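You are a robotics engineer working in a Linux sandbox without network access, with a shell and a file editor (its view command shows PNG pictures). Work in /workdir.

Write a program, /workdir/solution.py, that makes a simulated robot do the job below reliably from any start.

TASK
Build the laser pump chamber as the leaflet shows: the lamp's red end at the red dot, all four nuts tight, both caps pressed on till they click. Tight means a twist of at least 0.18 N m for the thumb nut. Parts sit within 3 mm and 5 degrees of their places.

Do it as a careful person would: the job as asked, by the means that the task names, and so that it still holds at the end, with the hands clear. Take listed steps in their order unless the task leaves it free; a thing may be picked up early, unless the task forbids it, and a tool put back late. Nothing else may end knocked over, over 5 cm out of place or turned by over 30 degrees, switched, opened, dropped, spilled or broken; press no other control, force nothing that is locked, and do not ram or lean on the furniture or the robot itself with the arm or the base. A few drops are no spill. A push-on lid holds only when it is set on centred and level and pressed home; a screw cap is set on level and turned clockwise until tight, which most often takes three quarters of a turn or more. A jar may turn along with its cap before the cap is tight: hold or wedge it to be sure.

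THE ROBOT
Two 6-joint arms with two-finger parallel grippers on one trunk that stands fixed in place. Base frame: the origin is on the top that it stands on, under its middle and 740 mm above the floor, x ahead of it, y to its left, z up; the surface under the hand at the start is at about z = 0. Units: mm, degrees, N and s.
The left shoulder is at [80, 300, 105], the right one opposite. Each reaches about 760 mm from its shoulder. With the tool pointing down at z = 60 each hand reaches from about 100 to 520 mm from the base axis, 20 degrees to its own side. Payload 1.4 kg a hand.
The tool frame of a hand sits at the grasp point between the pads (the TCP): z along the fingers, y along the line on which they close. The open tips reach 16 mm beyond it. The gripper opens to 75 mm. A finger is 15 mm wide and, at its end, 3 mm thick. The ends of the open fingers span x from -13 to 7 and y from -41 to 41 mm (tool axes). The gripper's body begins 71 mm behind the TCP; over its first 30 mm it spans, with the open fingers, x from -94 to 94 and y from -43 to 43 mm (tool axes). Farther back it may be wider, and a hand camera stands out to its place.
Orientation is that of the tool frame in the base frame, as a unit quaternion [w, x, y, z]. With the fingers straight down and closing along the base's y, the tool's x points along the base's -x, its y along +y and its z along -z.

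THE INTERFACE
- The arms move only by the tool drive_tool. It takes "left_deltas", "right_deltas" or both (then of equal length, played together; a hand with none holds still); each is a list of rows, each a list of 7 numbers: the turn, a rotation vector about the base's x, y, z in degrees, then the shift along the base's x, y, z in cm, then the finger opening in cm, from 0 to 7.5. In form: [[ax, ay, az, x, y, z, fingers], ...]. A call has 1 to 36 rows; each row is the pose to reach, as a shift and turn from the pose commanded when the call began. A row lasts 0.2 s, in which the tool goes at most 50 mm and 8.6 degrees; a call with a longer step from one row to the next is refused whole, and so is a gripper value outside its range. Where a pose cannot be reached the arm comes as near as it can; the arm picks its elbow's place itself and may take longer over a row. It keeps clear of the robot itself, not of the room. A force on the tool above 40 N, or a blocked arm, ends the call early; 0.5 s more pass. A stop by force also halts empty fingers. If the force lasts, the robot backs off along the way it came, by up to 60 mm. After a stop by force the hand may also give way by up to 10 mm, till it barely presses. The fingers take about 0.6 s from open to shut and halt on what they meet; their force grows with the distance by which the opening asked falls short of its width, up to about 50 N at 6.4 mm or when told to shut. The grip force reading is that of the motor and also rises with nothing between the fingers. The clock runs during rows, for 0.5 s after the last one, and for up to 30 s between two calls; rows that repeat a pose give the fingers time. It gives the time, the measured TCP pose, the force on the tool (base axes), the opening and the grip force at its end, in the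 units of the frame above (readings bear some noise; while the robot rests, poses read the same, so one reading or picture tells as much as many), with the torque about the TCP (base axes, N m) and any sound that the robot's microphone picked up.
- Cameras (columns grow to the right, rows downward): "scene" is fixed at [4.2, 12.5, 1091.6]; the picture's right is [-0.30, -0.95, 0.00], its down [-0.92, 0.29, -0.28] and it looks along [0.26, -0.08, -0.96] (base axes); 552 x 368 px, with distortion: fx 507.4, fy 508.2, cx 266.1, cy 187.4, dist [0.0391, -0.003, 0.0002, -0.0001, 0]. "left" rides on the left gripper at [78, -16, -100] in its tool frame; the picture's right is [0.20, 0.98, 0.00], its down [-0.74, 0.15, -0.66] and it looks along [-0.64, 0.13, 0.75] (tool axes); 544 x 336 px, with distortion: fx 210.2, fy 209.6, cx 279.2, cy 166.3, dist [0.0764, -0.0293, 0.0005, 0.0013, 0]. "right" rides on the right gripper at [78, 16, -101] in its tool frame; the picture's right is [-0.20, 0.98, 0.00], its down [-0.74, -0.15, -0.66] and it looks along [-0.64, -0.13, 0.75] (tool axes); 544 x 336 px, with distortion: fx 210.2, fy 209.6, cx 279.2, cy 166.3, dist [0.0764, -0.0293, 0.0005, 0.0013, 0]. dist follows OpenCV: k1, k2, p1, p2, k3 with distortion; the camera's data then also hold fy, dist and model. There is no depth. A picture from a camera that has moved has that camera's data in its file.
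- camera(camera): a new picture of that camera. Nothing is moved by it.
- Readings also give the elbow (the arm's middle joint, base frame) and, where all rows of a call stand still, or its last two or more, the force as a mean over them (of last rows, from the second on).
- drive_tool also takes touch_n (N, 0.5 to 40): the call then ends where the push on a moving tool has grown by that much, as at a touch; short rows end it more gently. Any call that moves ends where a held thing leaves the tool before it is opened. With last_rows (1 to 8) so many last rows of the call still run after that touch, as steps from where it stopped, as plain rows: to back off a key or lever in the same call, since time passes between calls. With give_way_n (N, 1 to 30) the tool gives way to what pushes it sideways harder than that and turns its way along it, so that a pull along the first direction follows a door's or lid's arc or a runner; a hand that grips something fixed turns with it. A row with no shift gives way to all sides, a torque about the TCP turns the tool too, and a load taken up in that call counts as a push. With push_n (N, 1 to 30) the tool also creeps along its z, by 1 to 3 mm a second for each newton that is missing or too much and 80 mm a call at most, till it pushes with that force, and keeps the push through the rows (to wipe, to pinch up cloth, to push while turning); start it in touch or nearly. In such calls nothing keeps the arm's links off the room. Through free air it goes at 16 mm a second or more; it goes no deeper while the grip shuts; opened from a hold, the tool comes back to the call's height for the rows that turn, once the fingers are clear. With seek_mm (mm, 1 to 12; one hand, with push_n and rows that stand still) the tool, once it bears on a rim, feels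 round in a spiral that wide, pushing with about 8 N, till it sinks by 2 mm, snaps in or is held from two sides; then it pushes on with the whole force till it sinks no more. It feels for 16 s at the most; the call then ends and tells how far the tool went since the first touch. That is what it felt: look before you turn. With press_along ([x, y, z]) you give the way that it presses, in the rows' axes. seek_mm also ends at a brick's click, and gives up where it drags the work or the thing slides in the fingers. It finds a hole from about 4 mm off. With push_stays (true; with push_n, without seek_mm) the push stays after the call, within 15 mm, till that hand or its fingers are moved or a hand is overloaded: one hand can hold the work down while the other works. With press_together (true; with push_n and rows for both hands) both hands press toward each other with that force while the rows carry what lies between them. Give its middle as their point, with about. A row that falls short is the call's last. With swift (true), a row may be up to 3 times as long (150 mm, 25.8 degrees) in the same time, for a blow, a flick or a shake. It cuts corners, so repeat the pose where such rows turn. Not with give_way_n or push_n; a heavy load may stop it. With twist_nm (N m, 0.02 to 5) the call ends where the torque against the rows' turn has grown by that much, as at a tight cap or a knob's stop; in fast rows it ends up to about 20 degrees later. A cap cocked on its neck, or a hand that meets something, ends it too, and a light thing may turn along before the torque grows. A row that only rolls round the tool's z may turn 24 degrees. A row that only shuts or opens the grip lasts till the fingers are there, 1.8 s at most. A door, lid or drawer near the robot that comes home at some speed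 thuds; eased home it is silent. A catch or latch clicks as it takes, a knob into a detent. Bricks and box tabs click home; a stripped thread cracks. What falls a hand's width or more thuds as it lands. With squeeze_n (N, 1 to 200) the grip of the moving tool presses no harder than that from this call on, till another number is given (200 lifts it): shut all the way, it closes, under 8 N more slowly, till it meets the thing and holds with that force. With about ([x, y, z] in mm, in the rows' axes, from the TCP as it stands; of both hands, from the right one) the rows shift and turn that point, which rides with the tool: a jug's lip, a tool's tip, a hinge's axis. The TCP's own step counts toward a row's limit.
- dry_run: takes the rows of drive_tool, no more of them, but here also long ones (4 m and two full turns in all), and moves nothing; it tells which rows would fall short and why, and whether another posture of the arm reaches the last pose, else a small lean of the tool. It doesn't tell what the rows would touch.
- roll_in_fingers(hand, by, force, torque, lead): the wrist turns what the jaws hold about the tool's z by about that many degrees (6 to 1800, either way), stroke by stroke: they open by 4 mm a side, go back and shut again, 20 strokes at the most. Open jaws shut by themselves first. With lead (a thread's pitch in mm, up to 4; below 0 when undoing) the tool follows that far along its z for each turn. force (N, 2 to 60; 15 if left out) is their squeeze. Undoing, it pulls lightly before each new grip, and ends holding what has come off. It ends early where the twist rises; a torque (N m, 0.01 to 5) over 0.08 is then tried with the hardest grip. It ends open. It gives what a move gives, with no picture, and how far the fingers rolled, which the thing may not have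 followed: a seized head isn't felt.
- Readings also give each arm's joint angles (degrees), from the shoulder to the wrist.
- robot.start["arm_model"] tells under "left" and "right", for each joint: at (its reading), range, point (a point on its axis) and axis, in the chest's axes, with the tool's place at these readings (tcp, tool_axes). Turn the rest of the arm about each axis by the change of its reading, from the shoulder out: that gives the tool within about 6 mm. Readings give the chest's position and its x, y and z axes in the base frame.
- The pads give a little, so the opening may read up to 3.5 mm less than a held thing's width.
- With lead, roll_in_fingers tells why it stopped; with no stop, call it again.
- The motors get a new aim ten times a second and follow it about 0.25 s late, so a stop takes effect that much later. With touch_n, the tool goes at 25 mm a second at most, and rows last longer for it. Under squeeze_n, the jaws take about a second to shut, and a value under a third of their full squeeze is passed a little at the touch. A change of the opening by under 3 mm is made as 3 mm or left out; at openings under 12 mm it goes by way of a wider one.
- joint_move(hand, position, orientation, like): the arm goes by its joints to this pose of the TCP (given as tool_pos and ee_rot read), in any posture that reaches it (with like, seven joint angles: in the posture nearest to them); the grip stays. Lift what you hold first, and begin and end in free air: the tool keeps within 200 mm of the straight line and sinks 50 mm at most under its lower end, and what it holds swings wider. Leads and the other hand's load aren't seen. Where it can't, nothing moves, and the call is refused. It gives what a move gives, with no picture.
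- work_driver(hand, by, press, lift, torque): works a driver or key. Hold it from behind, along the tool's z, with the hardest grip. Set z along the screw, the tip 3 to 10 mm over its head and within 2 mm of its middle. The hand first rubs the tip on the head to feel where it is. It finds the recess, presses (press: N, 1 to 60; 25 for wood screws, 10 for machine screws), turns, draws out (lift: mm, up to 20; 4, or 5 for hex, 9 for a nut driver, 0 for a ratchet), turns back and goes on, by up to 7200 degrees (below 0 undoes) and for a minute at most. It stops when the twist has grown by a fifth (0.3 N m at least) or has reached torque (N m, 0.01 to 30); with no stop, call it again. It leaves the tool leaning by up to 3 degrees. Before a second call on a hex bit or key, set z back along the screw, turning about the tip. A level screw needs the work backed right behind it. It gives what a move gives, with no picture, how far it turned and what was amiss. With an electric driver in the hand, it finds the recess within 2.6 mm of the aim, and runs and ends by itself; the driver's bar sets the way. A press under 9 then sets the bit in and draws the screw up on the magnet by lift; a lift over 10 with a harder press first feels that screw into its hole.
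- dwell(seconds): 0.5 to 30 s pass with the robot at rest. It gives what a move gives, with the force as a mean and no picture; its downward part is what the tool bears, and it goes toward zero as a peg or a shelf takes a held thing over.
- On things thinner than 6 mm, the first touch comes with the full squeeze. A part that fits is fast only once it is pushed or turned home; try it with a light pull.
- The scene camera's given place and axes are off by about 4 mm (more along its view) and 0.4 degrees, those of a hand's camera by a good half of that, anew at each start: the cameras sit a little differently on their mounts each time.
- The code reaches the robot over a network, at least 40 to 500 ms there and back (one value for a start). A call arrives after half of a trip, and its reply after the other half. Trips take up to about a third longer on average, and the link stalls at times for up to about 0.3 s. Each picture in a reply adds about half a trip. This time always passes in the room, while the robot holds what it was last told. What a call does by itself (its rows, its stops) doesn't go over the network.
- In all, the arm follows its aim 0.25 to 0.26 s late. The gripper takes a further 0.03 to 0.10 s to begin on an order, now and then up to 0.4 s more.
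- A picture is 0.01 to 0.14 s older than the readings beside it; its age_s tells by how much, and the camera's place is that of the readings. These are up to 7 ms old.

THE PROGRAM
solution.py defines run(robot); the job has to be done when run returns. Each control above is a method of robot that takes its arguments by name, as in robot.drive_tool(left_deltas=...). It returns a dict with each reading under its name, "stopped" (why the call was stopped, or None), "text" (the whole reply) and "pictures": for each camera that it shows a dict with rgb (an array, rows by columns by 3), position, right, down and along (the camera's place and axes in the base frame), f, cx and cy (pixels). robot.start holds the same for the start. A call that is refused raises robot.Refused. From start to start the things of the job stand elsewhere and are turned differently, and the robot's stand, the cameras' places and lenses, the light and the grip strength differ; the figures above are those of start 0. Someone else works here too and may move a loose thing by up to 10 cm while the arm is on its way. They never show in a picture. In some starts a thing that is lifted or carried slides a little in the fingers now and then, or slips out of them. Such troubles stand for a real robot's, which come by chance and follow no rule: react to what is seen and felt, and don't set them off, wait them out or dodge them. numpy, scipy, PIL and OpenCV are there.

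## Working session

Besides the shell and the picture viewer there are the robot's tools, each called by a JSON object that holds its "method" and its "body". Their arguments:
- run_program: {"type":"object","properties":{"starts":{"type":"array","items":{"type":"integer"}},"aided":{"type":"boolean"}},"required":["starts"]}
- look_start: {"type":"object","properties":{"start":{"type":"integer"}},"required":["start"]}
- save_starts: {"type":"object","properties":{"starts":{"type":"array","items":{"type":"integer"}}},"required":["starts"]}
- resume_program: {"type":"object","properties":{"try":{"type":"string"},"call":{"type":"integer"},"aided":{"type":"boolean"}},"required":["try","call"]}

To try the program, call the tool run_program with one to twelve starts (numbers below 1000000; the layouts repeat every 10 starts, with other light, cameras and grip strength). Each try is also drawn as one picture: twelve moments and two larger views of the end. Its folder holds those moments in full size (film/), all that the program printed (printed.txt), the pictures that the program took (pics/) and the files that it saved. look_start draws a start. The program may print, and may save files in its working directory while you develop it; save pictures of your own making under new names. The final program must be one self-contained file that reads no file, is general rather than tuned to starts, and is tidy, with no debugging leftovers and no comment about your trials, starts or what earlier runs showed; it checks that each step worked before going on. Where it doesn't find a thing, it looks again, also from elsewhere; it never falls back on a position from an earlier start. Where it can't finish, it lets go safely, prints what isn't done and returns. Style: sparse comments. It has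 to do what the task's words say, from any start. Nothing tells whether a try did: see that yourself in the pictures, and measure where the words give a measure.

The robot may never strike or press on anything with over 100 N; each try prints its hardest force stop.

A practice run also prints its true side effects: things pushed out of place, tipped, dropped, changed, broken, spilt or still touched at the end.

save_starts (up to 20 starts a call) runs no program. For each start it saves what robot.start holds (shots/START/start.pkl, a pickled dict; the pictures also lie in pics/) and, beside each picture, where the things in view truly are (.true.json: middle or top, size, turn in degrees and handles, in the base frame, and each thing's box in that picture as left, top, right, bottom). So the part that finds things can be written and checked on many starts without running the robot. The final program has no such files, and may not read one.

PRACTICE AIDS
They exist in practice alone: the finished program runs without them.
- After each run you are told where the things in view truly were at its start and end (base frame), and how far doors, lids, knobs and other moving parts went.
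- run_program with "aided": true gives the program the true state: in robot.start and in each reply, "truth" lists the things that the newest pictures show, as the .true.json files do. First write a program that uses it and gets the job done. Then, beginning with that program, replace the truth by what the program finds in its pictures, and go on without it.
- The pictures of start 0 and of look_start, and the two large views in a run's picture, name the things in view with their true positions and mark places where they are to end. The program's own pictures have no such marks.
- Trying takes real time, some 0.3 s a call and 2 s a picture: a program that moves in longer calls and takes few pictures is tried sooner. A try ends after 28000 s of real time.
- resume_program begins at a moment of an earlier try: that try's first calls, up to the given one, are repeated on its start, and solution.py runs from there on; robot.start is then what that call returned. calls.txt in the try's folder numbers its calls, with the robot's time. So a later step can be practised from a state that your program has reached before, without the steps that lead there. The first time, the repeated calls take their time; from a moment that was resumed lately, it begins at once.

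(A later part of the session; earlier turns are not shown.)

```bash
cd /workdir; cat dev/p5*.py
```

```text
# ---------------------------------------------------------------- the table

class Seat:
    """A place in the assembly, in the base's frame; found is where its part was last seen."""

    def __init__(self, kind, x, y, z, name=''):
        self.kind, self.local, self.found, self.fast = kind, at(x, y, z), None, False
        self.name = f'{name} {kind.name}'.strip()

    def holds(self, local, roughly=False):
        miss = offset(self.kind.align(self.local, local), local)
        return (np.abs(miss) / (2.2 if roughly else 1) < [2.9, 2.9, 3.5, 4, 4, 4]).all()


class Table:
    """Where the base, the loose parts and the obstacles are."""

    def __init__(self):
        self.base, self.leaflet, self.rests, self.floating = None, None, [], True
        self.sightings, self.fallen = [], set()  # (quality, kind, pose); kinds
        sides = (('right', -54), ('left', 54))
        self.seats = [Seat(SADDLE, 0, y, 0, side) for side, y in sides]
        self.seats += [Seat(FLAT, 0, 0, 0), Seat(ROD, 13, 0, 23.5), Seat(LAMP, -13, 0, 23.5), Seat(ARCH, 0, 0, 10)]
        self.seats += [Seat(CLAMP, 0, y, 24, side) for side, y in sides] + [Seat(COVER, 0, 0, 42)]
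        self.seats += [Seat(NUT, x, y, 50, f"{'far' if x > 0 else 'near'} {'left' if y > 0 else 'right'}") for x, y in STUDS]
        self.seats += [Seat(kind, *SPOTS[colour]) for colour, kind in CAPS.items()]

    def assembly(self, base=None):
        base = self.base if base is None else base
        return [(BASE, base)] + [(s.kind.shape, base @ s.found) for s in self.seats if s.found is not None]

    def wall_room(self, poses, points):
        """How far the points stay from the wall on the right, for each of the poses."""
        return (poses[:, 1, :3] @ points.T).min(1) + poses[:, 1, 3] - self.base[1, 3] + WALL

    def wanted(self):
        return collections.Counter(seat.kind for seat in self.seats if seat.found is None)

    def loose(self):
        """The best sightings that fit together, no more of a kind than are still to be built in."""
        chosen, wanted = [], self.wanted()
        for _, kind, pose in sorted(self.sightings, key=lambda s: -s[0]):
            if wanted[kind] and not any(overlap(kind, pose, *other) for other in chosen):
                chosen.append((kind, pose))
                wanted[kind] -= 1
        return chosen

    def poses(self, kind):
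        return [pose for k, pose in self.loose() if k is kind]

    def neighbours(self, kind, pose):
        def gap(part):
            return cdist(apply(pose, kind.points), apply(part[1], part[0].points)).min()
        return sorted((part for part in self.loose() if part[1] is not pose and gap(part) < 25), key=gap)

    def forget(self, kind, pose):
        self.sightings = [s for s in self.sightings if not overlap(kind, pose, *s[1:])]

    def claim(self, seat):
        """Counts a loose part that lies at the seat as built in."""
        for pose in self.poses(seat.kind):
            local = seat.kind.align(inv(self.base) @ pose, seat.local)
            if seat.holds(local, roughly=True):
                self.forget(seat.kind, pose)
                seat.found = local

    def find_base(self, arm, view):
        """Finds the base from scratch by its blue and its orange disc."""
        fits = []
        for blue, orange in itertools.product(view.blobs('blue', PLATE), view.blobs('orange', PLATE)):
            d = blue - orange
            if abs(norm(d) - 214) < 30 and d[1] > 0:
                guess = at(*(blue + orange) / 2, math.degrees(math.atan2(-d[0], d[1]))) @ at(-30, 0)
                x, share = best_fit([view], lambda x: [(BASE, nudge(guess, x), True)], [6, 6, 6, 3.5, 3.5, 3], 40,
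                                    (12, 8, 5, 3, 2, 2))
                fits.append((share, nudge(guess, x)))
        share, seen = max(fits, key=lambda f: f[0], default=(0, None))
        if share > 0.5:
            if self.base is None:
                self.base = at(*seen[:2, 3], PLATE, yaw_of(seen))
            self.learn(arm, view, seen)
        return share > 0.5

    def learn(self, arm, view, seen):
        in_tool = arm.mount @ inv(view.pose) @ seen
        self.base = arm.learn(view.q, in_tool, self.base, 100 if self.floating else 1e-3)
        tool = arm.actual([view.q])[0][0]
        view.pose = tool @ arm.mount
        return tool @ in_tool

    def sight_base(self, arm, view, slack=1.0, extra=()):
        """Improves the arm's model from the base, if that is in view. Returns the base as seen."""
        hiding = [(shape, m, False) for shape, m in extra]
        if arm.kind:
            hiding.append((arm.kind.shape, view.pose @ inv(arm.mount) @ arm.held, False))

        def items(x):
            return [(shape, m @ at(x[6], x[7], 0, x[8]) if shape is COVER.shape else m, shape in (BASE, COVER.shape))
                    for shape, m in self.assembly(nudge(self.base, x))] + hiding
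        if sum(len(o[1]) for o in view.outlines(items(np.zeros(9)))) < 70 or view.distance(self.base) > 300:
            return None
        sigma = np.r_[slack * np.array([2, 2, 2, 0.6, 0.6, 0.5]), 0.4, 0.4, 0.3]
        x, share = best_fit([view], items, sigma, 5, enough=0.6)
        if share < 0.6 or norm(x) > 3: note('base', share, x)
        return self.learn(arm, view, nudge(self.base, x)) if share > 0.45 else None

    def find_leaflet(self, views):
        """Finds the foot of the leaflet, which leans backwards behind the base."""
        maps = np.array([view.from_above(view.colours['grey'] | view.colours['white'], 0) for view in views])
        white = (maps > 0.7).sum(0) > (maps < 0.1).sum(0)
        x, y = self.base[:2, 3]
        white &= (GRID[..., 0] > x + 130) & (np.abs(GRID[..., 1] - y) < 300)
        rows = np.flatnonzero(white.sum(1) * CELL > 200)
        if len(rows) > 3:
            x, y = GRID[rows[0], 0, 0] - 190, np.percentile(GRID[rows[3], white[rows[3]], 1], (2, 98)).mean()
        self.leaflet = np.array([(x + 190 + 0.75 * z, y + side, z) for z in (0, 250) for side in (-218, 218)])

    def masked(self, view, things):
        view = copy.copy(view)
        view.free = view.free & ~view.silhouette([self.leaflet], np.eye(4))
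        for shape, m in things:
            view.hide(shape, m)
        return view

    def scan(self, view):
        """Takes up the loose parts that a picture shows, and drops the sightings that it belies."""
        view = self.masked(view, self.assembly())
        found = []
        for kind, count in self.wanted().items():
            for lie in kind.lies if kind in self.fallen else kind.lies[:1]:
                for guess in view.search(kind, lie, 3 if count == 1 else 8):
                    x, share = fit([view], lambda x: [(kind.shape, nudge(guess, x), True)],
                                   [5, 5, 1.5, 0.3, 0.3, 6], (6, 4, 3, 2))
                    pose = nudge(guess, x)
                    quality = share * np.prod(view.filling(kind, pose))
                    if quality > 0.27:
                        found.append((quality * min(1, 270 / view.distance(pose)), kind, pose))
        fresh = []
        for quality, kind, pose in sorted(found, key=lambda f: -f[0] * len(f[1].points) ** 0.15):
            if view.filling(kind, pose)[0] > 0.4:
                fresh.append((quality, kind, pose))
                view.hide(kind.shape, pose)
        for sighting in self.sightings:
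            seen, right = view.filling(*sighting[1:])
            if seen < 0.6 or right > 0.3 or view.distance(sighting[2]) > 350:
                fresh.append(sighting)
        self.sightings = fresh

    def colour_fits(self, views, kind, lie, spot, count=8):
        """Poses near spot, tilted from lie, that put a part's colours where the pictures have them."""
        lie, heights = at(*-apply(lie, kind.middle)) @ lie, cv2.erode(self.heights(), None, iterations=3)
        body = np.vstack([(points + np.roll(points, i, 0)) / 2 for _, points in kind.shape.solids for i in (0, 1, 2)])
        patches = [(colour, cloud([box], 14)) for colour, box in kind.patches_at(lie)]
        homes = np.r_[spot, 40, 0, 0, 0] + RANDOM.uniform(-1, 1, (count, 1, 6)) * [60, 60, 0, 0, 0, 0]
        x = homes + RANDOM.uniform(-1, 1, (count, 600, 6)) * [50, 50, 40, 20, 20, 180]
        for spread in np.geomspace(14, 1, 16):
            poses = np.tile(np.eye(4), (x.size // 6, 1, 1))
            poses[:, :3, :3] = Rotation.from_euler('xyz', x[..., 3:].reshape(-1, 3), degrees=True).as_matrix()
            poses[:, :3, 3] = x[..., :3].reshape(-1, 3)
            poses = poses @ lie
            cost = np.abs(x[..., 3:5]).sum(2).ravel() / 400 + np.maximum(0, -5 - headroom(heights, poses, body)) / 90
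            for view, (colour, points) in itertools.product(views, patches):
                gap = view.strays(colour, points @ poses[:, :3, :3].swapaxes(1, 2) + poses[:, None, :3, 3])
                cost += np.nan_to_num(gap / (gap + spread), nan=0.4).mean(1) * (1 if colour == patches[0][0] else 0.5)
            order = cost.reshape(count, -1).argsort(1)
            x = np.take_along_axis(x, order[:, :15, None], 1).repeat(10, 1)
            x[:, 1:] += 0.7 * spread * RANDOM.normal(size=(count, 149, 6))
        return poses.reshape(count, -1, 4, 4)[range(count), order[:, 0]]

    def find_fallen(self, views, kind, spot):
        """Takes up a part that may lie anyhow and on anything, from pictures of one spot. Returns its pose."""
        things = self.assembly()
        alike = [(k.shape, m) for k, m in self.loose() if k.patches[0][0] == kind.patches[0][0]]
        views = [self.masked(view, alike + [thing for thing in things if thing[0] is kind.shape]) for view in views]
        around = np.linalg.norm(np.mgrid[0:800, -600:600].T - spot, axis=2).T < 50
        levels = [z for z, _ in collections.Counter(self.heights()[around].round()).most_common(3) if z > 0]
        level = [guess for view in views[-3:] for lie in kind.lies for z in [0] + levels
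                 for guess in view.search(kind, raised(lie, z), 2)]
        level += [raised(self.base @ seat.local, z) for seat in self.seats if seat.kind is kind and seat.found is None
                  for z in (0, 5, *kind.catches)]

        def judged(guess, sigma, weight):
            pose, share = fit_part(views, kind, guess, sigma, things, 1, reaches=(9, 6, 4, 3, 2))
            seen, right = np.transpose([view.filling(kind, pose) for view in views])
            quality = share * math.sqrt(np.average(right, weights=seen + 1e-6))
            items = [(kind.shape, pose, True)] + [(shape, m, False) for shape, m in things]
            points = sum(len(outline[1]) for view in views for outline in view.outlines(items))
            sound = seen.max() > 0.5 and apply(pose, kind.shape.corners)[:, 2].min() > -5
            return weight * sound * quality ** 2 * math.sqrt(points), quality, pose

        def best(found, count):
            return sorted(found, key=lambda f: -f[0])[:count]
        found = best([judged(guess, [5, 5, 1.5, 0.7, 0.7, 6], 1) for guess in level if norm(guess[:2, 3] - spot) < 130], 3)
        note('fallen', len(level), levels, [fmt((s, q, m[:3, 3], tilt(m))) for s, q, m in found])
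        found += best([judged(guess, [4, 4, 4, 6, 6, 5], 0.8) for lie in kind.lies[kind.axis == 1:]
                       for guess in self.colour_fits(views, kind, lie, spot)], 3)
        note('  colour', [fmt((s, q, m[:3, 3], tilt(m))) for s, q, m in found[-3:]])
        for lap, count in enumerate((6, 2, 6, 3, 6, 3, 6, 3, 2)):
            if lap > 1 and best(found, 1)[0][1] > 0.5:
                break
            for _, _, pose in best(found, count) * (12 // count):
                pivot = apply(pose, kind.patches[0][1].mean(0))
                shaken = at(*pivot) @ twist(RANDOM.normal(size=6) * [1, 1, 2, 5, 5, 2]) @ at(*-pivot) @ pose
                found.append(judged(shaken, [5, 5, 5, 8, 8, 6], 0.8))
        note('  loose', [fmt((s, q, m[:3, 3], tilt(m))) for s, q, m in best(found[6:], 3)])
        score, quality, pose = best(found, 1)[0]
        if kind.axis == 1:
            pose = kind.align(pose, at(0, 0, 0, yaw_of(pose)))
        if score > 0 and quality > 0.33:
            self.sightings.append((1 + quality, kind, pose))
        return pose

    def heights(self, without=None, floor=0.0):
        """A map of what stands on the table, in millimetre cells."""
        x, y = np.ogrid[0:800, -600:600]
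        (foot, right, _), (_, left, _) = self.leaflet[:2]
        top = np.where((y > right) & (y < left), np.maximum(floor, 1.33 * (x - foot)), floor).astype(np.float32)
        for shape, m in self.assembly() + self.rests + [(kind.shape, m) for kind, m in self.loose()]:
            if without and shape is without[0].shape and norm(offset(m, without[1])[:3]) < 5:
                continue
            for _, points in shape.solids:
                points = apply(m, points)
                lo, hi = np.clip([points[:, :2].min(0), points[:, :2].max(0) + 2] + MAP_ORIGIN, 0, top.shape).astype(int)
                patch = np.zeros(hi - lo, np.float32)
                hull = cv2.convexHull((8 * (points[:, :2] + MAP_ORIGIN - lo)[:, ::-1]).astype(np.int32))
                if patch.size:
                    cv2.fillConvexPoly(patch, hull, points[:, 2].max(), shift=3)
                    np.maximum(top[lo[0]:hi[0], lo[1]:hi[1]], patch, out=top[lo[0]:hi[0], lo[1]:hi[1]])
        return top


MAP_ORIGIN = np.array([0, 600])
WALL = 445


def overlap(kind_a, a, kind_b, b):
    between = (apply(b, kind_b.middle) - apply(a, kind_a.middle)) * [1, 1, 0]
    return any((np.abs(between @ m[:3, :3]) < kind.size / 2 + 4).all() for kind, m in ((kind_a, a), (kind_b, b)))


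def widened(heights, by):
    return cv2.dilate(heights, cv2.getStructuringElement(cv2.MORPH_ELLIPSE, (2 * by + 1,) * 2))


def headroom(heights, poses, points):
    """How far the lowest of the points stands over the map, for each of the poses."""
    world = points @ poses[:, :3, :3].transpose(0, 2, 1) + poses[:, None, :3, 3]
    cells = np.clip((world[..., :2] + MAP_ORIGIN).round(), 0, np.array(heights.shape) - 1).astype(int)
    return (world[..., 2] - heights[cells[..., 0], cells[..., 1]]).min(1)
```

```bash
cd /workdir; sed -n 1,340p dev/p6_job.py
```

```text
# ---------------------------------------------------------------- the job

SURVEY = [(385, 280, 118, 0, 3), (225, 260, 140, 0, -3), (225, 130, 135, 0, 0), (335, 54, 115, 0, 3),
          (335, 40, 114, 40, 0), (335, 70, 115, -90, 8), (345, 0, 115, -45, 12), (420, 60, 125, -20, 12), (430, 220, 130, 0, 15)]
FURTHER = [(300, 360, 125, 0, 0), (400, 360, 125, 0, 10), (300, 170, 125, 90, 0), (220, 60, 125, -70, 0), (220, 340, 125, 60, 0)]
PARK = (330, 340, 125, 0, 0)
ROLL = 64
SPARES = (16, 10, 6)
LEANS = (0, 5, 10, 15, 20, 25, 30, -8, -16)
Plan = collections.namedtuple('Plan', 'cost arm kind pose width spare take put')


def station(arm, x, y, z, yaw, pitch):
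    return tool_pose(x, arm.sign * y, z, arm.sign * yaw, pitch)


class Job:
    def __init__(self, robot):
        self.robot = robot
        self.table = Table()
        self.arms = [Arm(robot, 'right'), Arm(robot, 'left')]

    def survey(self):
        """Looks over the whole table, and learns the errors of both arms and cameras on the way."""
        table = self.table
        views = [view for arm in self.arms for view in self.calibrate(arm)]
        table.find_leaflet(views)
        for view in views:
            table.scan(view)
        for kind, count in table.wanted().items():
            self.search(kind, count=count)
        table.rests = [(REST, pose) for kind, pose in table.loose() if kind.axis == 1]
        note('world', table.base[:3, 3], table.leaflet[:2], [(k.name, m[:3, 3].round().tolist(), round(yaw_of(m))) for k, m in table.loose()])

    def calibrate(self, arm):
        table = self.table
        for shift in (0, 12, -12):
            views = []
            for x, y, *rest in SURVEY:
                arm.line(station(arm, x + shift, y + shift, *rest), 35)
                views.append(arm.look())
            arm.line(station(arm, *PARK), 35)
            arm.find_mount(views)
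            arm.grey = np.log(np.median(views[1].image) + 4)
            for view in views:
                arm.prepare(view)
            views = views[3:] + views[:3]
            table.floating = table.base is None
            first = next((view for view in views if table.find_base(arm, view)), None)
            if first:
                break
        else:
            raise Retry('the base is nowhere to be seen')
        for view in views:
            if view is not first:
                arm.prepare(view)
                table.sight_base(arm, view, 1.5)
        table.floating = False

        def colour(box, m):
            return np.log(4 + np.median(np.vstack([v.image[v.free & v.silhouette([box], m)] for v in views]), 0))
        plate = colour(corners((-25, -95, 0), (25, 95, 0)), table.base)
        arm.grey = plate - plate.mean() + colour(corners((150, -420, 0), (510, 370, 0)), np.eye(4)).mean()
        for view in views:
            arm.prepare(view)
        return views

    def search(self, kind, near=None, count=1):
        """Looks for a part from one place after another, beginning near where it was lost."""
        stops = [(arm, station(arm, *place)) for places in (FURTHER, SURVEY) for arm in self.arms for place in places]
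        if near is not None:
            stops.sort(key=lambda stop: norm(apply(stop[1], (-30, 0, 0))[:2] - near[:2, 3]))
        for arm, pose in stops:
            if len(self.table.poses(kind)) >= count:
                return
            with contextlib.suppress(Retry):
                aside = max(0, 30 - self.table.wall_room(pose[None], hand_points(75))[0])
                self.travel(arm, at(RANDOM.uniform(-10, 10), aside) @ pose, 75)
                view = arm.look()
                self.table.sight_base(arm, view)
                self.table.scan(view)
                note('search', kind.name, arm.side, pose[:3, 3], len(self.table.poses(kind)))

    def look_round(self, spot):
        """Pictures of a spot from up to three sides."""
        arm, maps = self.arms[int(spot[1] > 0)], self.maps()
        z = 60 + max(20, widened(maps[0], 30)[tuple((spot.clip(-599, 599) + MAP_ORIGIN).astype(int))])
        aims = np.array([tool_pose(*spot + shift, z, yaw, lean) for yaw in range(-180, 180, 20) for lean in (0, 15)
                         for shift in ((0, 0), (-50, 0), (50, 0), (0, 50))])
        tools = aims @ at(25, 0)
        costs = self.costs(arm, tools, 0, 75, maps) + np.linalg.norm(aims[:, :2, 3] - spot, axis=1) / 10
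        costs += 2 * RANDOM.random(len(costs))
        views = []
        while len(views) < 3 and np.isfinite(costs).any():
            tool = tools[costs.argmin()]
            costs[tools[:, :3, 1] @ tool[:3, 1] > 0.6] = np.inf
            with contextlib.suppress(Retry):
                self.travel(arm, tool, 75)
                views.append(arm.look())
                self.table.sight_base(arm, views[-1])
        return views

    def examine(self, kind, where):
        """Finds how a part lies that has fallen near where, and what it has done to its neighbours."""
        table, views = self.table, []
        table.fallen.add(kind)
        for _ in range(2):
            table.forget(kind, where)
            spot = apply(where, kind.middle)[:2]
            views += self.look_round(spot)
            if not views:
                return
            where = table.find_fallen(views, kind, spot)
            if norm(apply(where, kind.middle)[:2] - spot) < 40:
                break
        found = [(kind.shape, pose) for pose in table.poses(kind)]
        for view in views[-3:]:
            table.scan(table.masked(view, found))
        for pose in table.poses(kind):
            for view in views: shot(view, [(kind.shape, pose, True)])
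            note('  lies', pose[:3, 3], tilt(pose), truth(views[-1], kind, pose))

    # ------------------------------------------------------------ moving about

    def travel(self, arm, goal, opening=None):
        """Goes to a pose by the lowest way that clears everything."""
        self.make_way(arm)
        self.go(arm, goal, opening)

    def make_way(self, arm):
        for other in self.arms:
            if other is not arm and other.sign * other.pose[1, 3] < 300:
                self.park(other)

    def park(self, arm):
        self.go(arm, station(arm, *PARK))

    def go(self, arm, goal, opening=None):
        end = arm.solve([goal], firmness=1)[0][0]
        points = hand_points(round(max(arm.gap, opening or 0)))
        if arm.kind:
            points = np.vstack([points, apply(arm.held, arm.kind.points)])
        heights = widened(self.table.heights(floor=28), 11)
        step = offset(arm.pose, goal)
        qs = np.linspace(arm.q, end, 3 + int(norm(step[:3]) / 12 + np.abs(end - arm.q).max() / 5))
        ground = arm.actual(qs)[0]
        detour = np.zeros((len(qs), 2))  # to the left, and up
        slope = 7 * np.maximum(np.abs(np.subtract.outer(*[np.arange(len(qs))] * 2)) - 2, 0)[..., None]

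        def shifted(poses, shifts, start):
            return arm.solve(np.array([at(0, *shift) for shift in shifts]) @ poses, start=start, firmness=0.5)[0]
        for _ in range(5):
            path = shifted(ground, detour, qs)
            poses = arm.actual(path)[0]
            room = np.minimum(headroom(heights, poses, points), arm.wrist_room(heights, path))
            short = np.c_[14 - self.table.wall_room(poses, points), 9 - room]
            if short.max() < 1:
                break
            detour = np.maximum(detour, (detour + short - slope).max(1))
        rise = shifted(ground[0], np.linspace(0, detour[0], 4)[1:], arm.q)
        fall = shifted(ground[-1], np.linspace(detour[-1], 0, 4)[1:], end)
        if opening and detour[0, 1] > 5:
            arm.play(rise)
            rise = rise[-1:]
        arm.opening = float(opening or arm.opening)
        arm.play(np.vstack([rise, path, fall]), 32)
        goal = arm.actual([end])[0][0]
        if not arm.stopped and 5 < norm(offset(arm.pose, goal)) < 25:
            note('lagging', offset(arm.pose, goal), arm.force)
            arm.play([end])
        if arm.stopped or norm(offset(arm.pose, goal)) > 12:
            if arm.short:
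                arm.line(nudge(arm.pose, [*40 * unit(arm.pose[:2, 3] - arm.points[0, :2]), 20, 0, 0, 0]))
            raise Retry(f'the {arm.side} arm was held up on its way')

    # ------------------------------------------------------------ planning

    def maps(self, without=None):
        floor = min(0, apply(without[1], without[0].points)[:, 2].min()) if without else 0
        heights = self.table.heights(without, floor)
        return [widened(heights, by) for by in (1, 2, 4, 7)]

    def costs(self, arm, tools, rise, gap, maps):
        """What speaks against each tool pose: joints near their limits, a straight elbow, or little room."""
        spots = (tools @ np.array([[-22, 0, -70, 1], [-44, 0, -135, 1], [90, 0, -95, 1]]).T)[:, :2]
        body = np.minimum(np.linalg.norm(spots - arm.points[0, :2, None], axis=1), spots[:, 0] + 15)
        cost = np.maximum(0, [135, 135, 90] - body).max(1) / 6
        for poses in (tools, raised(tools, rise)):
            q, miss = arm.solve(poses)
            margin = np.minimum(q - arm.low, arm.high - q).min(1)
            cost += np.where(arm.wrist_room(maps[2], q) < 0, np.inf, 0)
            cost += np.where(miss > 0.2, np.inf, 0.7 * np.maximum(0, 8 - margin) + np.abs(q[:, 5]) / 150)
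            cost += np.maximum(0, 38 - q[:, 2]) / 6
        room = self.table.wall_room(tools, hand_points(gap))
        cost += np.where(room < 6, np.inf, np.maximum(0, 25 - room) / 4)
        for heights, price in zip(maps, (np.inf, 5, 2, 1)):
            open_ = np.flatnonzero(np.isfinite(cost))
            cost[open_] += np.where(headroom(heights, tools[open_], hand_points(gap)) < 1.5, price, 0)
        sight = np.linspace(arm.mount[:3, 3], (14, 0, -2), 20)
        return cost + 4 * (headroom(maps[1], raised(tools, rise), sight) < 5)

    def blindness(self, arm, tools):
        """A price for poses from which the camera sees little of the base."""
        cameras = tools @ arm.mount
        ahead = (unit(self.table.base[:3, 3] - cameras[:, :3, 3]) * cameras[:, :3, 2]).sum(1)
        return np.maximum(0, np.degrees(np.arccos(ahead)) - 35) / 12

    def plans(self, kind, pose, goal):
        """The ways to take a part from pose to goal."""
        maps = self.maps((kind, pose))
        for arm, (index, (point, yaw, width)) in itertools.product(self.arms, enumerate(kind.grips)):
            leans = [(lean, flip) for lean in LEANS for flip in ((0, 180) if len(kind.spins) == 1 or point[0] else (0,))]
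            grasps = np.array([at(*point) @ fingertips(yaw + flip, lean) for lean, flip in leans])
            total = np.array([0.15 * abs(lean) + 0.3 * index for lean, _ in leans])
            choice = []
            for place, rise, gap in ((pose, 30, width + 16), (goal, kind.entry + 7, width + 9)):
                tools = place @ np.array(kind.spins) @ grasps[:, None]
                cost = self.costs(arm, tools.reshape(-1, 4, 4), rise, gap, maps).reshape(len(grasps), -1)
                if kind is NUT and place is goal:
                    stroke = np.maximum.accumulate([np.roll(cost, i, 1) for i in range(12)])
                    cost = stroke[4] + 0.5 * np.isinf(stroke).sum(0)
                if place is goal:
                    cost += self.blindness(arm, raised(tools.reshape(-1, 4, 4), rise)).reshape(cost.shape)
                total += cost.min(1) + abs(place[1, 3] - 300 * arm.sign) / 200
                choice.append(tools[np.arange(len(tools)), cost.argmin(1)])
            for i in np.flatnonzero(np.isfinite(total)):
                yield Plan(total[i], arm, kind, pose, width, 16, choice[0][i], choice[1][i])

    def holds(self, kind, pose, leans):
        """The ways to get hold of a part however it lies; their put is the same hold on a level table."""
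        maps, lie = self.maps((kind, pose)), kind.lie_of(pose)
        for arm, (handles, width), lean, yaw in itertools.product(self.arms, kind.handles(lie), leans, (0, 180)):
            level = handles @ fingertips(yaw, lean)
            tools = pose @ inv(lie) @ level
            costs = np.array([self.costs(arm, tools, 30, width + spare, maps) + (16 - spare) / 2 for spare in SPARES])
            costs += np.linspace(0, 5, len(tools)) + abs(lean) / 5
            j, i = np.unravel_index(costs.argmin(), costs.shape)
            if np.isfinite(costs[j, i]):
                yield Plan(costs[j, i], arm, kind, pose, width, SPARES[j], tools[i], level[i])

    def set_downs(self, hold, roll):
        """The ways to set a part down at a free spot, rolled about the level line that runs between the fingers."""
        arm, held = hold.arm, inv(hold.take) @ hold.pose
        roomy = [widened(heights, 4 * (i + 2)) for i, heights in enumerate(self.maps((hold.kind, hold.pose)))]
        spots = np.array([at(x, y, 0, yaw) for x in range(200, 480, 30) for y in range(-360, 380, 30)
                          if roomy[1][x, y + MAP_ORIGIN[1]] < 1 for yaw in range(0, 360, 30)])
        spots = spots[np.linalg.norm(spots[:, :2, 3] - arm.points[0, :2], axis=1) > 190]
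        for angle in {roll, -roll}:
            tool = frame(turn(angle * np.cross(hold.put[:3, 1], UP)) @ hold.put[:3, :3])
            if tilt(tool @ held) > tilt(hold.put @ held) + 1:
                continue
            part = apply(tool @ held, hold.kind.points)
            lift = -min(apply(tool @ held, hold.kind.shape.corners)[:, 2].min(),
                        apply(tool, hand_points(hold.width))[:, 2].min())
            tools = spots[headroom(roomy[1], spots, part * [1, 1, 0]) > -1] @ raised(tool, lift)
            costs = sum(self.costs(arm, raised(tools, 4) @ at(0, 0, -back), 30, hold.width, roomy) for back in (0, 35))
            costs += np.abs(tools[:, 1, 3] - 300 * arm.sign) / 50
            costs += np.linalg.norm(tools[:, :3, 3] - hold.take[:3, 3], axis=1) / 100
            for i in np.argsort(costs)[:10]:
                if np.isfinite(costs[i]):
                    yield hold._replace(cost=costs[i], put=tools[i])

    def plan_move(self, kind, pose, whim):
        """A way to bring a part to a free spot, a toppled one rolled so far that it falls onto its next face."""
        for roll, leans in ((ROLL, (0, 12, -10)), (0, (0, 12, 25, 40, -14, -28)))[not kind.is_toppled(pose):]:
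            holds = sorted(self.holds(kind, pose, leans), key=lambda hold: hold.cost + whim * RANDOM.random())
            for hold in itertools.islice(filter(self.is_open, holds), 4):
                plan = self.choose(self.set_downs(hold, roll), whim)
                if plan:
                    return plan
        return None

    def is_open(self, plan, *onward):
        self.make_way(plan.arm)
        return plan.arm.reaches([over(plan.take, 38), plan.take, over(plan.take, 38), *onward])

    def choose(self, plans, whim):
        for plan in sorted(plans, key=lambda p: p.cost + whim * RANDOM.random())[:30]:
            if self.is_open(plan, raised(plan.put, 40), plan.put, plan.put @ at(0, 0, -40)):
                note('plan', plan.kind.name, plan.cost, plan.arm.side, plan.spare, 180 - tilt(plan.take), (inv(plan.pose) @ plan.take)[:3, 3], yaw_of(plan.take), yaw_of(plan.put), plan.put[:3, 3], 180 - tilt(plan.put))
                return plan
        return None

    # ------------------------------------------------------------ picking

    def refit(self, view, kind, pose, sigma, base=None, tries=4):
        """Finds a part near where it is thought to be. Returns its pose and how well the picture agrees."""
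        found, share = fit_part([view], kind, pose, sigma, self.table.assembly(base), tries)
        seen, right = view.filling(kind, found)
        note('refit', kind.name, share, seen, right, offset(pose, found), truth(view, kind, found))
        shot(view, [(kind.shape, found, True)] + [(*other, False) for other in self.table.assembly(base)])
        return found, share if right > 0.2 or seen < 0.15 or share > 0.6 else 0

    def pick(self, plan):
        table, arm, kind, pose = self.table, plan.arm, plan.kind, plan.pose
        grasp = inv(pose) @ plan.take
        self.travel(arm, over(plan.take, 38), min(75, plan.width + 30))
        sigma = np.array([4, 4, 3, 2, 2, 3] if kind in table.fallen else [4, 4, 1.5, 0.4, 0.4, 3])
        for slack in (1, 2):
            view = arm.look()
            table.sight_base(arm, view, slack)
            found, share = self.refit(view, kind, pose, sigma * [slack, slack, 1, 1, 1, slack], tries=4 * slack ** 2)
            if share >= 0.3:
                break
        table.forget(kind, pose)
        if share < 0.3:
            table.scan(view)
            raise Retry(f'the {kind.name} is not where it was', (kind, pose))
        arm.opening = float(plan.width + plan.spare)
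        arm.line(over(found @ grasp, 24))
        if plan.spare < 16:
            arm.settle(over(found @ grasp, 24), 0.8)
        arm.line(over(found @ grasp, 1), touch_n=12)
        miss = offset(arm.pose, found @ grasp)
        if norm(miss) > 8:
            arm.line(over(arm.pose, 30))
            raise Retry(f'the {kind.name} did not come between the fingers', (kind, found), fell=kind in table.fallen)
        pose, share = self.refit(arm.look(), kind, found, [1.5, 1.5, 1, 0.3, 0.3, 1])
        pose = pose if share > 0.35 else found
        arm.settle(pose @ grasp, 0.8)
        arm.grip(0, kind.squeeze)
        note('gripped', miss, offset(arm.pose, pose @ grasp), arm.gap)
        if abs(arm.gap - plan.width + 0.7) > 3:
            arm.grip(max(plan.width + plan.spare, arm.gap + 5))
            arm.line(over(arm.pose, 30))
            raise Retry(f'the fingers did not close on the {kind.name}', (kind, pose), fell=True)
        held = inv(arm.pose) @ pose
        arm.kind, arm.held, arm.match = kind, nudge(held, offset(held, inv(grasp)) * [0, 1, 0, 1, 0, 1]), 0
        self.origin = pose
        arm.line(raised(arm.pose, 28))
        self.check_hold(arm, arm.look())

    def check_hold(self, arm, view, others=(), wide=True):
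        """Finds how the part sits in the fingers, where it may have slid."""
        kind, tool = arm.kind, view.pose @ inv(arm.mount)

        def items(x):
            return [(kind.shape, tool @ nudge(arm.held, x), True)] + [(shape, m, False) for shape, m in others]
```

```bash
cd /workdir; sed -n 341,660p dev/p6_job.py
```

```text
        x, share = best_fit([view], items, [1, 0.5, 0.7, 0.6, 1.5, 0.6], 4)
        if wide and share < max(0.45, 0.7 * arm.match):
            slid, better = best_fit([view], items, [5, 0.5, 5, 0.6, 8, 0.6], 30, enough=0.7)
            note('  wide', x, share, slid, better)
            if better > max(0.55, 1.6 * share):
                x, share = slid, better
        arm.held, arm.match = nudge(arm.held, x), share
        note('hold', kind.name, share, x, arm.gap, truth(view, kind, tool @ arm.held))
        shot(view, items(np.zeros(6)))

    # ------------------------------------------------------------ placing

    def sight_seat(self, arm, local, wide=True):
        """The tool pose that seats the held part, from one picture of both the part and the base."""
        view = arm.look()
        base = self.table.sight_base(arm, view)
        base = self.table.base if base is None else base
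        self.check_hold(arm, view, self.table.assembly(base), wide)
        return base @ arm.kind.align(local, inv(base) @ arm.pose @ arm.held) @ inv(arm.held)

    def lower(self, arm, goal, leeway):
        """Lets the held part down to its seat, and rubs it in where it catches."""
        def height():
            return arm.pose[2, 3] - goal[2, 3]
        depth = arm.kind.depth
        arm.line(raised(goal, arm.kind.entry + 4), 10)
        for level in arm.kind.catches:
            if height() > level - 2.5:
                arm.line(raised(goal, level - 5), 10, in_touch=True, touch_n=12)
                note('  down', level, offset(arm.pose, goal))
            for rubs in range(5):
                if height() < max(level - 3.5, depth + 2.2):
                    break
                if rubs == 4:
                    return False
                arm.rub(raised(goal, height()), (4 + rubs, 4 + rubs), (1.5, -3, -6), rubs)
                note('  rub', level, offset(arm.pose, goal))
        if height() > depth + 6:
            arm.line(raised(goal, depth + 2), 10, in_touch=True, touch_n=12)
        arm.rub(raised(goal, depth), (5, 2), (2, -2, -3.5))
        note('  home', offset(arm.pose, goal))
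        return height() < depth + leeway + 0.8

    def is_seated(self, arm, seat, leeway):
        miss = offset(arm.pose @ inv(self.sight_seat(arm, seat.local, False)) @ self.table.base @ seat.local,
                      self.table.base @ seat.local)
        note('  seated', miss)
        return max(norm(miss[:2]), norm(miss[3:])) < leeway + 0.8 and miss[2] > -leeway

    def press_on(self, arm, goal):
        """Presses on a cap with shut fingertips, ever harder, till it clicks."""
        pose, force = raised(goal, 19), 0
        arm.line(raised(pose, 9))
        arm.grip(0, 30)
        arm.centre(raised(pose, 9))
        arm.line(raised(pose, 1), 5)
        note('  on top', offset(arm.pose, pose))
        while not arm.clicked and force < 44 and not arm.stopped:
            arm.bear(pose, np.linspace(force, force + 6, 4))
            force += 6
            note('  press', force, offset(arm.pose, pose), arm.force)
        if not arm.stopped:
            arm.bear(pose, np.linspace(force, 0, 6))
        arm.line(raised(pose, 16))
        return arm.clicked

    def stroke(self, arm, nut):
        """Joint angles for the longest clockwise turn of the held nut."""
        tools = np.array([nut @ at(0, 0, 0, 7.5 * i) @ inv(arm.held) for i in range(24, -25, -1)])
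        blocked = np.flatnonzero(np.isinf(self.costs(arm, tools, 3, 35, self.maps())))
        first, last = max(blocked[blocked < 24], default=-1) + 1, min(blocked[blocked > 24], default=49)
        return arm.solve(tools[max(min(first, 24), min(last - 26, 24)):last][:35], firmness=2, margin=1.5)[0]

    def start_thread(self, arm, goal):
        """Turns a nut into its thread, and tries with a light pull whether it has taken."""
        path = self.stroke(arm, raised(goal @ arm.held, 3))
        note('  window', len(path), arm.place_on(path))
        arm.drive(path[arm.place_on(path):], in_touch=True)
        start = arm.pose
        arm.bear(start, (-3, -6, -9, -9))
        rise = arm.pose[2, 3] - start[2, 3]
        arm.bear(start, (-4, 0))
        note('  pulled', rise)
        return rise < 6

    def tighten(self, arm, goal):
        """Runs a nut down stroke by stroke till it is tight."""
        path = self.stroke(arm, raised(goal @ arm.held, 2.5))
        turned, drags, snug = 0, [], False
        while turned < 9 * 360:
            arm.grip(35)
            arm.drive(path[arm.place_on(path)::-1])
            arm.settle(arm.actual(path[:1])[0][0], 1.5)
            if (snug or turned > 5.7 * 360) and self.torque_up(arm, path, np.median([0.04] + drags[:6])) > 0.26:
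                return True
            arm.grip(0, 28)
            if arm.gap < 20:
                break
            arm.drive(path[arm.place_on(path):], in_touch=True, twist_nm=0.15)
            snug = bool(arm.stopped) or arm.torque > 0.2
            drags += [] if snug else [arm.torque]
            turned += 7.5 * arm.place_on(path) + 5
            note('  stroke', turned, arm.torque, arm.gap, offset(arm.pose, arm.actual(path[-1:])[0][0]))
        return False

    def torque_up(self, arm, path, drag):
        """Twists on slowly with the hardest grip. Returns the torque reached beyond the wrist's own drag."""
        arm.grip(0)
        readings = [0]
        for t in np.arange(0.4, min(4.1, len(path) - 1), 0.4):
            arm.drive(np.array([[np.interp(t, range(len(path)), joint) for joint in path.T]]), in_touch=True)
            readings.append(arm.torque - drag)
            if min(readings[-2:]) > 0.31:
                break
        note('  torque', drag, np.array(readings) * 10)
        arm.relax()
        return np.mean(readings[-2:])

    def let_go(self, arm, rise):
        arm.kind = None
        arm.relax()
        arm.grip(arm.gap + 9)
        arm.line(raised(arm.pose, rise))

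    def place(self, arm, seat, tool):
        table, kind = self.table, seat.kind
        goal = table.base @ kind.align(seat.local, inv(table.base) @ tool @ arm.held) @ inv(arm.held)
        hover = raised(goal, kind.entry + 12)
        self.travel(arm, hover)
        arm.clicked = False
        for aside, leeway in ((0, 2.2), (0, 3.3), (1.3, 3.6), (1.3, 3.6)):
            arm.centre(hover)
            goal = at(*aside * unit(RANDOM.normal(size=2))) @ self.sight_seat(arm, seat.local)
            if self.lower(arm, goal, leeway) and (self.start_thread(arm, goal) if kind is NUT else
                                                  kind.axis == 2 or self.is_seated(arm, seat, leeway)):
                break
            note('  AGAIN', truth(arm.look(), kind, arm.pose @ arm.held))
            arm.line(raised(arm.pose, hover[2, 3] - arm.pose[2, 3]), 10, in_touch=True)
            arm.line(hover)
        else:
            raise Retry(f'the {kind.name} does not go into its seat')
        seat.found = kind.align(seat.local, inv(table.base) @ arm.pose @ arm.held)
        arm.kind = None
        self.fasten(arm, seat, goal)

    def fasten(self, arm, seat, goal):
        """Finishes a part that the hand has brought to its seat, and leaves it."""
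        kind = seat.kind
        fast = kind is not NUT or self.tighten(arm, goal)
        self.let_go(arm, kind.entry + 16)
        if kind in CAPS.values():
            fast = self.press_on(arm, goal)
        if self.inspect(arm, seat):
            fast = fast and seat.holds(seat.found, roughly=kind.axis == 2)
        elif not fast:
            seat.found = None
            raise Retry(f'the {kind.name} has left its seat', (kind, self.table.base @ seat.local), fell=True)
        seat.fast = fast
        if not fast:
            raise Retry(f'the {kind.name} is not home yet')

    def inspect(self, arm, seat):
        """Notes where a part that is built in lies. Returns whether it was seen."""
        table, kind, local = self.table, seat.kind, seat.found
        view = arm.look()
        seat.found = None
        base = table.sight_base(arm, view, extra=[(kind.shape, table.base @ local)])
        base = table.base if base is None else base
        pose, share = self.refit(view, kind, base @ local, [1.5, 1.5, 2, 1, 1, 1], base)
        seat.found = kind.align(inv(base) @ pose, local) if share > 0.4 else local
        note('PLACED', seat.name, share, offset(kind.align(seat.local, seat.found), seat.found), truth(view, kind, None))
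        return share > 0.4

    def revisit(self, seat, whim):
        """Brings an open hand over a part that is built in. Returns the arm and its pose for the grip."""
        pose = self.table.base @ seat.found
        plan = self.choose(self.plans(seat.kind, pose, pose), whim)
        if plan is None:
            raise Retry(f'the {seat.name} is out of reach')
        arm, hover = plan.arm, raised(plan.put, seat.kind.entry + 16)
        self.travel(arm, hover, plan.width + 12)
        arm.centre(hover)
        self.inspect(arm, seat)
        arm.held = inv(plan.put) @ pose
        return arm, self.table.base @ seat.found @ inv(arm.held)

    def make_room(self, seat, whim):
        """Slides the arched reflector away from a clamp's seat, which its end may overhang."""
        arch, side = next(s for s in self.table.seats if s.kind is ARCH), np.sign(seat.local[1, 3])
        if side * arch.found[1, 3] > (-0.5 if whim else 0.8):
            arm, tool = self.revisit(arch, whim)
            arm.line(raised(tool, 1), touch_n=12)
            arm.grip(0, 20)
            arm.line(at(0, -10 * side) @ tool, 4, in_touch=True)
            self.let_go(arm, 32)
            self.inspect(arm, arch)

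    def move(self, plan):
        """Sets a part down elsewhere, and draws the fingers out along their length."""
        arm = plan.arm
        self.pick(plan)
        self.travel(arm, raised(plan.put, 30))
        arm.line(raised(plan.put, 8))
        arm.line(raised(plan.put, -7), 4, touch_n=10)
        note('  set down', offset(arm.pose, plan.put), arm.force)
        where, arm.kind = arm.pose @ arm.held, None
        arm.relax()
        arm.opening = arm.gap + 10
        arm.line(raised(arm.pose, 4 * abs(arm.pose[2, 1])), 2)
        arm.line(arm.pose @ at(0, 0, -35), 8)
        self.examine(plan.kind, where)

    def put_back(self, arm):
        """Sets the held part down where it came from."""
        goal = self.origin @ inv(arm.held)
        self.travel(arm, raised(goal, 25))
        arm.line(raised(goal, -3), touch_n=8)
        self.table.sightings.append((0.3, arm.kind, self.origin))
        self.let_go(arm, 30)

    def free_hands(self):
        for arm in self.arms:
            if arm.kind:
                self.put_back(arm)
            elif arm.touching or arm.gap < 60 and arm.pose[2, 3] < 110:
                self.let_go(arm, 10)

    def fetch(self, seat, near, whim):
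        """Picks up a part for the seat. If it lies badly, it is moved first, or else what is in the way."""
        table, kind = self.table, seat.kind
        for _ in range(6):
            self.search(kind, near)
            poses = table.poses(kind)
            if not poses:
                raise Retry(f'the {kind.name} is nowhere to be seen')
            plan = self.choose([plan for pose in poses if not kind.is_toppled(pose)
                                for plan in self.plans(kind, pose, table.base @ seat.local)], whim)
            if plan:
                self.pick(plan)
                return plan
            parts = [(kind, pose) for pose in poses] + table.neighbours(kind, poses[0])
            plan = next(filter(None, (self.plan_move(*part, whim) for part in parts)), None)
            if not plan:
                raise Retry(f'the {kind.name} cannot be gripped where it seems to lie', (kind, poses[0]), fell=True)
            self.move(plan)
            near = plan.put
        raise Retry(f'the {kind.name} does not come to lie as it should')

    def mend(self, seat, whim):
        """Finishes a part that lies at its seat, or else counts it among the loose ones again."""
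        table, kind = self.table, seat.kind
        arm, tool = self.revisit(seat, whim)
        if kind.axis == 2 and seat.holds(seat.found, roughly=True):
            arm.line(raised(tool, 2), touch_n=12)
            self.fasten(arm, seat, table.base @ kind.align(seat.local, seat.found) @ inv(arm.held))
        elif seat.holds(seat.found):
            seat.fast = True
        else:
            table.sightings.append((1, kind, table.base @ seat.found))
            seat.found = None

    def install(self, seat):
        table, kind, lost, fell = self.table, seat.kind, None, False
        for attempt in range(9):
            try:
                if attempt:
                    self.free_hands()
                if fell and seat.found is None:
                    self.examine(*lost)
                    table.claim(seat)
                if seat.found is not None:
                    self.mend(seat, 2 * attempt)
                if not seat.fast:
                    if kind is CLAMP:
                        self.make_room(seat, 2 * attempt)
                    plan = self.fetch(seat, lost and lost[1], 2 * attempt)
                    self.place(plan.arm, seat, plan.put)
                return True
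            except Retry as trouble:
                print(f'Trouble with the {seat.name}: {trouble}.')
                lost, fell = trouble.lost or lost, trouble.fell
        return False

    def build(self):
        if self.table.base is None:
            self.survey()
        for seat in self.table.seats:
            if not seat.fast:
                checkpoint(self)
                if not self.install(seat):
                    return

    def work(self):
        steps = [self.build, self.free_hands]
        for step in steps + [functools.partial(self.park, arm) for arm in self.arms]:
            try:
                step()
            except (Retry, self.robot.Refused, ArithmeticError, ValueError, LookupError, cv2.error) as trouble:
                note(__import__('traceback').format_exc())
                print(f'Gave up: {trouble}.')
            if self.table.leaflet is None:
                break
        left = [seat.name for seat in self.table.seats if not seat.fast]
        print('Not done: ' + ', '.join(left) + '.' if left else 'The pump chamber is built.')


def run(robot):
    Job(robot).work()
```

```bash
cd /workdir; cat dev/tfe.py; cat dev/ed.py; cat dev/x7.py; cat dev/devrun.py; cat sol.sh n.sh rp.sh
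```

```text
import sys;sys.path.insert(0,'/workdir/dev')
from ffe import *
def tube(half,core,step,n):
    s=Shape(step)
    for e in (-1,1):
        s.cylinder((0,64.7*e,0),(0,half*e,0),8.45,n=n)
        s.cylinder((0,42.6*e,0),(0,64.7*e,0),5.95,(True,False),n=n)
    return s.cylinder((0,-42.6,0),(0,42.6,0),core,(False,False))
step,n,sx,tries=float(sys.argv[1]),int(sys.argv[2]),float(sys.argv[3]),int(sys.argv[4])
ROD.shape=tube(76,3.3,step,n);LAMP.shape=tube(86,5,step,n)
res=collections.defaultdict(list)
for f in sorted(glob.glob('tf/*.pkl')):
    view,kind,pose,others,extra,T=case(f);tag=f[-8:-4].strip('_')
    if tag not in('hold','insp'):continue
    if '_65_' in f and kind is LAMP:pose=pose@at(0,5.5*np.sign(pose[1,1]),0)
    hid=[(s,m,False) for s,m in others]
    outs=[]
    for d in (0,-7.5,4.5):
        p=pose@at(0,d,0)
        sig=[0.5,sx,0.7,1.5,0.3,0.6] if tag=='hold' else [1.5,sx,1.5,1,0.3,1]
        def one(e):
            q=p@at(0,e);x,sh=best_fit([view],lambda x:[(kind.shape,q@twist(x),True)]+hid,sig,tries)
            return sh-0.004*abs(e),(inv(pose)@q@twist(x))[1,3],sh
        outs.append(max(one(e) for e in (0,3,-3,6,-6,9,-9))[1:])
    if abs(outs[0][0])>2:print(f,np.round(outs,2).tolist(),(pose[:3,3]-T).round(1))
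    res[tag,kind.name].append(outs)
for k,v in res.items():
    v=np.array(v);print(sys.argv[1:],k,len(v),'rms0 %.1f'%np.sqrt((v[:,0,0]**2).mean()),'bad',(np.abs(v[:,:,0])>2).sum(0),'share',np.percentile(v[:,0,1],(0,50)).round(2))
def sub(f,a,b,n=1):
    s=open(f).read();assert a in s,(f,a);open(f,'w').write(s.replace(a,b,n))
def between(f,a,b,new):
    s=open(f).read();i=s.index(a);j=s.index(b,i) if b else len(s);open(f,'w').write(s[:i]+new+s[j:])
p1,p2,p3,p4,p5,p6=['/workdir/dev/'+x+'.py' for x in('p1_geom','p2_vis','p3_kin','p4_arm','p5_world','p6_job')]
# recovery test: let go of some parts on their way
DROPPED=set();RNG=[None]
_place,_play=Job.place,Arm.play
def place(self,arm,seat,tool):
    if RNG[0] is None:RNG[0]=np.random.default_rng(int(abs(self.robot.start['left_tool_pos'][0])*1000+77+abs(self.robot.start['right_tool_pos'][2])*10))
    if seat.name not in DROPPED:
        DROPPED.add(seat.name)
        if RNG[0].random()<0.55:arm.cut=RNG[0].random()**1.2
    _place(self,arm,seat,tool)
def play(self,path,*a,**k):
    f=getattr(self,'cut',None)
    if f is None or len(path)<6:return _play(self,path,*a,**k)
    self.cut=None;_play(self,path[:2+int(f*(len(path)-2))],*a,**k)
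    kind,self.kind=self.kind,None;where=self.pose@self.held
    note('DROP',kind.name,f,where[:3,3]);self.grip(self.gap+4)
    raise Retry(f'test drop',(kind,where),fell=True)
Job.place,Arm.play=place,play
_survey=Job.survey
def survey(self):
    _survey(self)
    for s in [s for s in self.table.seats if s.kind is NUT][1:]:s.fast=True
Job.survey=survey
"""dev wrapper: loads the pieces, logs every call for offline replay"""
import sys,glob,pickle,time,os,traceback,numpy as np,cv2
sys.path.insert(0,'/workdir/dev');sys.path.insert(0,'/workdir')
import types
MOD=sys.modules['job']=types.ModuleType('job');G=MOD.__dict__;N=[0];N0=[0];SAVE=[None]
np.set_printoptions(suppress=True,linewidth=220,precision=2)
def fmt(a):
    if isinstance(a,(float,np.floating)):return f'{a:.2f}'
    if isinstance(a,np.ndarray):return '['+' '.join(f'{x:.1f}' for x in a.ravel())+']'
    if isinstance(a,tuple):return '('+' '.join(fmt(x) for x in a)+')'
    return str(a)
LOG=[]
def note(*a):LOG.append(f'#{N[0]} '+' '.join(fmt(x) for x in a))
def draw(v,items,sc=2):
    im=cv2.resize(v.image.clip(0,255).astype(np.uint8),None,fx=sc,fy=sc,interpolation=cv2.INTER_CUBIC)
    for i,p,px,n in v.outlines(items):
        if 1:
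            e,w=v.snap(px,n,2)
            for a,ee,ww in zip(px,e,w):
                c=(0,255,0) if ww>.4 and abs(ee)<.6 else (255,0,0) if ww>.4 else (0,120,255)
                cv2.circle(im,tuple(int(t) for t in ((a+.5)*sc-.5).round()),1,c,-1)
    return im[::-1,::-1,::-1]
SHOT=[None]
def shot(v,items):
    if SHOT[0]:cv2.imwrite(f'{SHOT[0]}/{N[0]:04d}_{len(os.listdir(SHOT[0]))}.jpg',draw(v,items))
class P(pickle.Pickler):
    def persistent_id(s,o):
        if isinstance(o,G['Kind']):return o.name
        if isinstance(o,(Rec,Replay)):return 'robot'
def checkpoint(job):
    note('CHECKPOINT');job._rs=(G['RANDOM'].bit_generator.state,G.get('RNG'),G.get('DROPPED'))
    if SAVE[0]:P(open(f'{SAVE[0]}/state_{N[0]}.pkl','wb')).dump(job)
def restore(path,robot):
    kinds={k.name:k for k in list(G.values())+list(G['CAPS'].values()) if isinstance(k,G['Kind'])};kinds['robot']=robot
    u=type('U',(pickle.Unpickler,),{'persistent_load':lambda s,n:kinds[n]})(open(path,'rb'))
    N[0]=N0[0]=int(path.split('_')[-1][:-4]);job=u.load()
    if hasattr(job,'_rs'):
        G['RANDOM'].bit_generator.state=job._rs[0]
        if job._rs[1] and 'RNG' in G:G['RNG'],G['DROPPED']=job._rs[1:]
    if 'patch' in G:G['patch'](job)
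    return job
def go(robot,state):
    if state:restore(state,robot).work()
    else:G['run'](robot)
LAST=[None]
NAMES={'saddle':'saddle','clamp':'clamp','flat reflector':'flat','arched reflector':'arched','laser rod':'laser rod','lamp':'lamp','cover':'cover','thumb nut':'thumb nut','blue cap':'blue port','orange cap':'orange port'}
def truth(view,kind,pose):
    T=[t for t in (LAST[0] or []) if NAMES[kind.name] in t['name']]
    if not T:return ''
    p=(view.pose@[0,0,110,1])[:3] if pose is None else (pose@np.r_[(kind.points.min(0)+kind.points.max(0))/2,1])[:3]
    t=min(T,key=lambda t:np.linalg.norm(t['centre']-p))
    return 'T'+(fmt(np.array(t['centre'])) if pose is None else 'err'+fmt(p-t['centre']))+f"y{t['yaw']:.0f}t{t['tilt']}"
G.update(fmt=fmt,truth=truth,checkpoint=checkpoint,note=note,shot=shot,print=lambda *a:(note('PRINT',*a),print(*a)))
def load(extra=None):
    for f in sorted(glob.glob('/workdir/dev/p[0-9]_*.py'))+([extra] if extra else []):exec(compile(open(f).read(),f,'exec'),G)
class Rec:
    def __init__(s,r):
        s.r=r;s.start=r.start;s.Refused=r.Refused;s.f=open('log.pkl','wb');pickle.dump(dict(r.start),s.f)
    def __getattr__(s,name):
        def call(**k):
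            N[0]+=1
            try:o=getattr(s.r,name)(**k)
            except s.Refused as e:pickle.dump((name,k,str(e)),s.f);note('REFUSED',e);raise
            pickle.dump((name,k,dict(o)),s.f);s.f.flush();LAST[0]=o.get('truth');open('notes.txt','w').write('\n'.join(LOG)+'\n');return o
        return call
def read(d):
    f=open(d+'/log.pkl','rb');st=pickle.load(f);L=[]
    try:
        while 1:L.append(pickle.load(f))
    except EOFError:pass
    return st,L
class End(BaseException):pass
class Replay:
    class Refused(Exception):pass
    def __init__(s,d,upto=1e9):s.start,s.L=read(d);s.upto=upto
    def __getattr__(s,name):
        def call(**k):
            i=N[0]-N0[0]
            if i>=len(s.L) or N[0]>=s.upto or s.L[i][0]!=name:raise End()
            o=s.L[i][2];N[0]+=1
            if isinstance(o,str):raise s.Refused(o)
            LAST[0]=o.get('truth')
            return o
        return call
def main(robot,extra=None,state=None):
    if extra:open('extra.py','w').write(open(extra).read())
    load(extra);t=time.process_time();SAVE[0]='.'
    if state:state=glob.glob('/workdir/runs/%s*/state_%d.pkl'%state)[0];open('from.txt','w').write(state)
    try:go(Rec(robot),state)
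    except Exception:note(traceback.format_exc());print(traceback.format_exc()[-600:])
    finally:note('cpu',time.process_time()-t);open('notes.txt','w').write('\n'.join(LOG)+'\n')
if __name__=='__main__':
    load(sys.argv[1]+'/extra.py' if os.path.exists(sys.argv[1]+'/extra.py') else None);os.system('rm -rf /tmp/shots;mkdir -p /tmp/shots');SHOT[0]='/tmp/shots'
    d=sys.argv[1];state=open(d+'/from.txt').read() if os.path.exists(d+'/from.txt') else None
    R=Replay(d,int(sys.argv[2]) if len(sys.argv)>2 else 1e9)
    if len(sys.argv)>3:
        n0=int(state.split('_')[-1][:-4]) if state else 0
        c=[n for n in sorted(int(f.split('_')[-1][:-4]) for f in glob.glob(d+'/state_*.pkl')) if n<int(sys.argv[3])]
        if c:state=f'{d}/state_{c[-1]}.pkl';R.L=R.L[c[-1]-n0:]
    try:go(R,state)
    except End:pass
    finally:open('/tmp/notes.txt','w').write('\n'.join(LOG)+'\n')
#!/bin/bash
# sol.sh [run call [extra]] : write the dev stub
cd /workdir
echo "import sys;sys.path.insert(0,'/workdir/dev')
import devrun" > solution.py
if [ -z "$1" ]; then echo "def run(robot):devrun.main(robot)" >> solution.py
else echo "def run(robot):devrun.main(robot,${3:-None},('$1',$2))" >> solution.py; fi
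#!/bin/bash
# n.sh RUN A B [width]
awk -F'[# ]' -v a=$2 -v b=$3 '$2>=a&&$2<=b' $(ls -d /workdir/runs/$1* | head -1)/notes.txt | grep -v "   loose" | cut -c1-${4:-140}
#!/bin/bash
# rp.sh run from to [cols scale] : replay and show shots between calls
rm -f v/a.png; export OMP_NUM_THREADS=1; python3 dev/devrun.py $(ls -d runs/$1* | head -1) $3 $2 >/dev/null 2>/tmp/err.txt
F=$(ls /tmp/shots/* | awk -F'[/_]' -v a=$2 -v b=$3 '$4+0>=a && $4+0<=b'); echo $F | wc -w; tail -3 /tmp/err.txt
python3 mont.py v/a.png ${4:-3} ${5:-0.5} 0 $F
```

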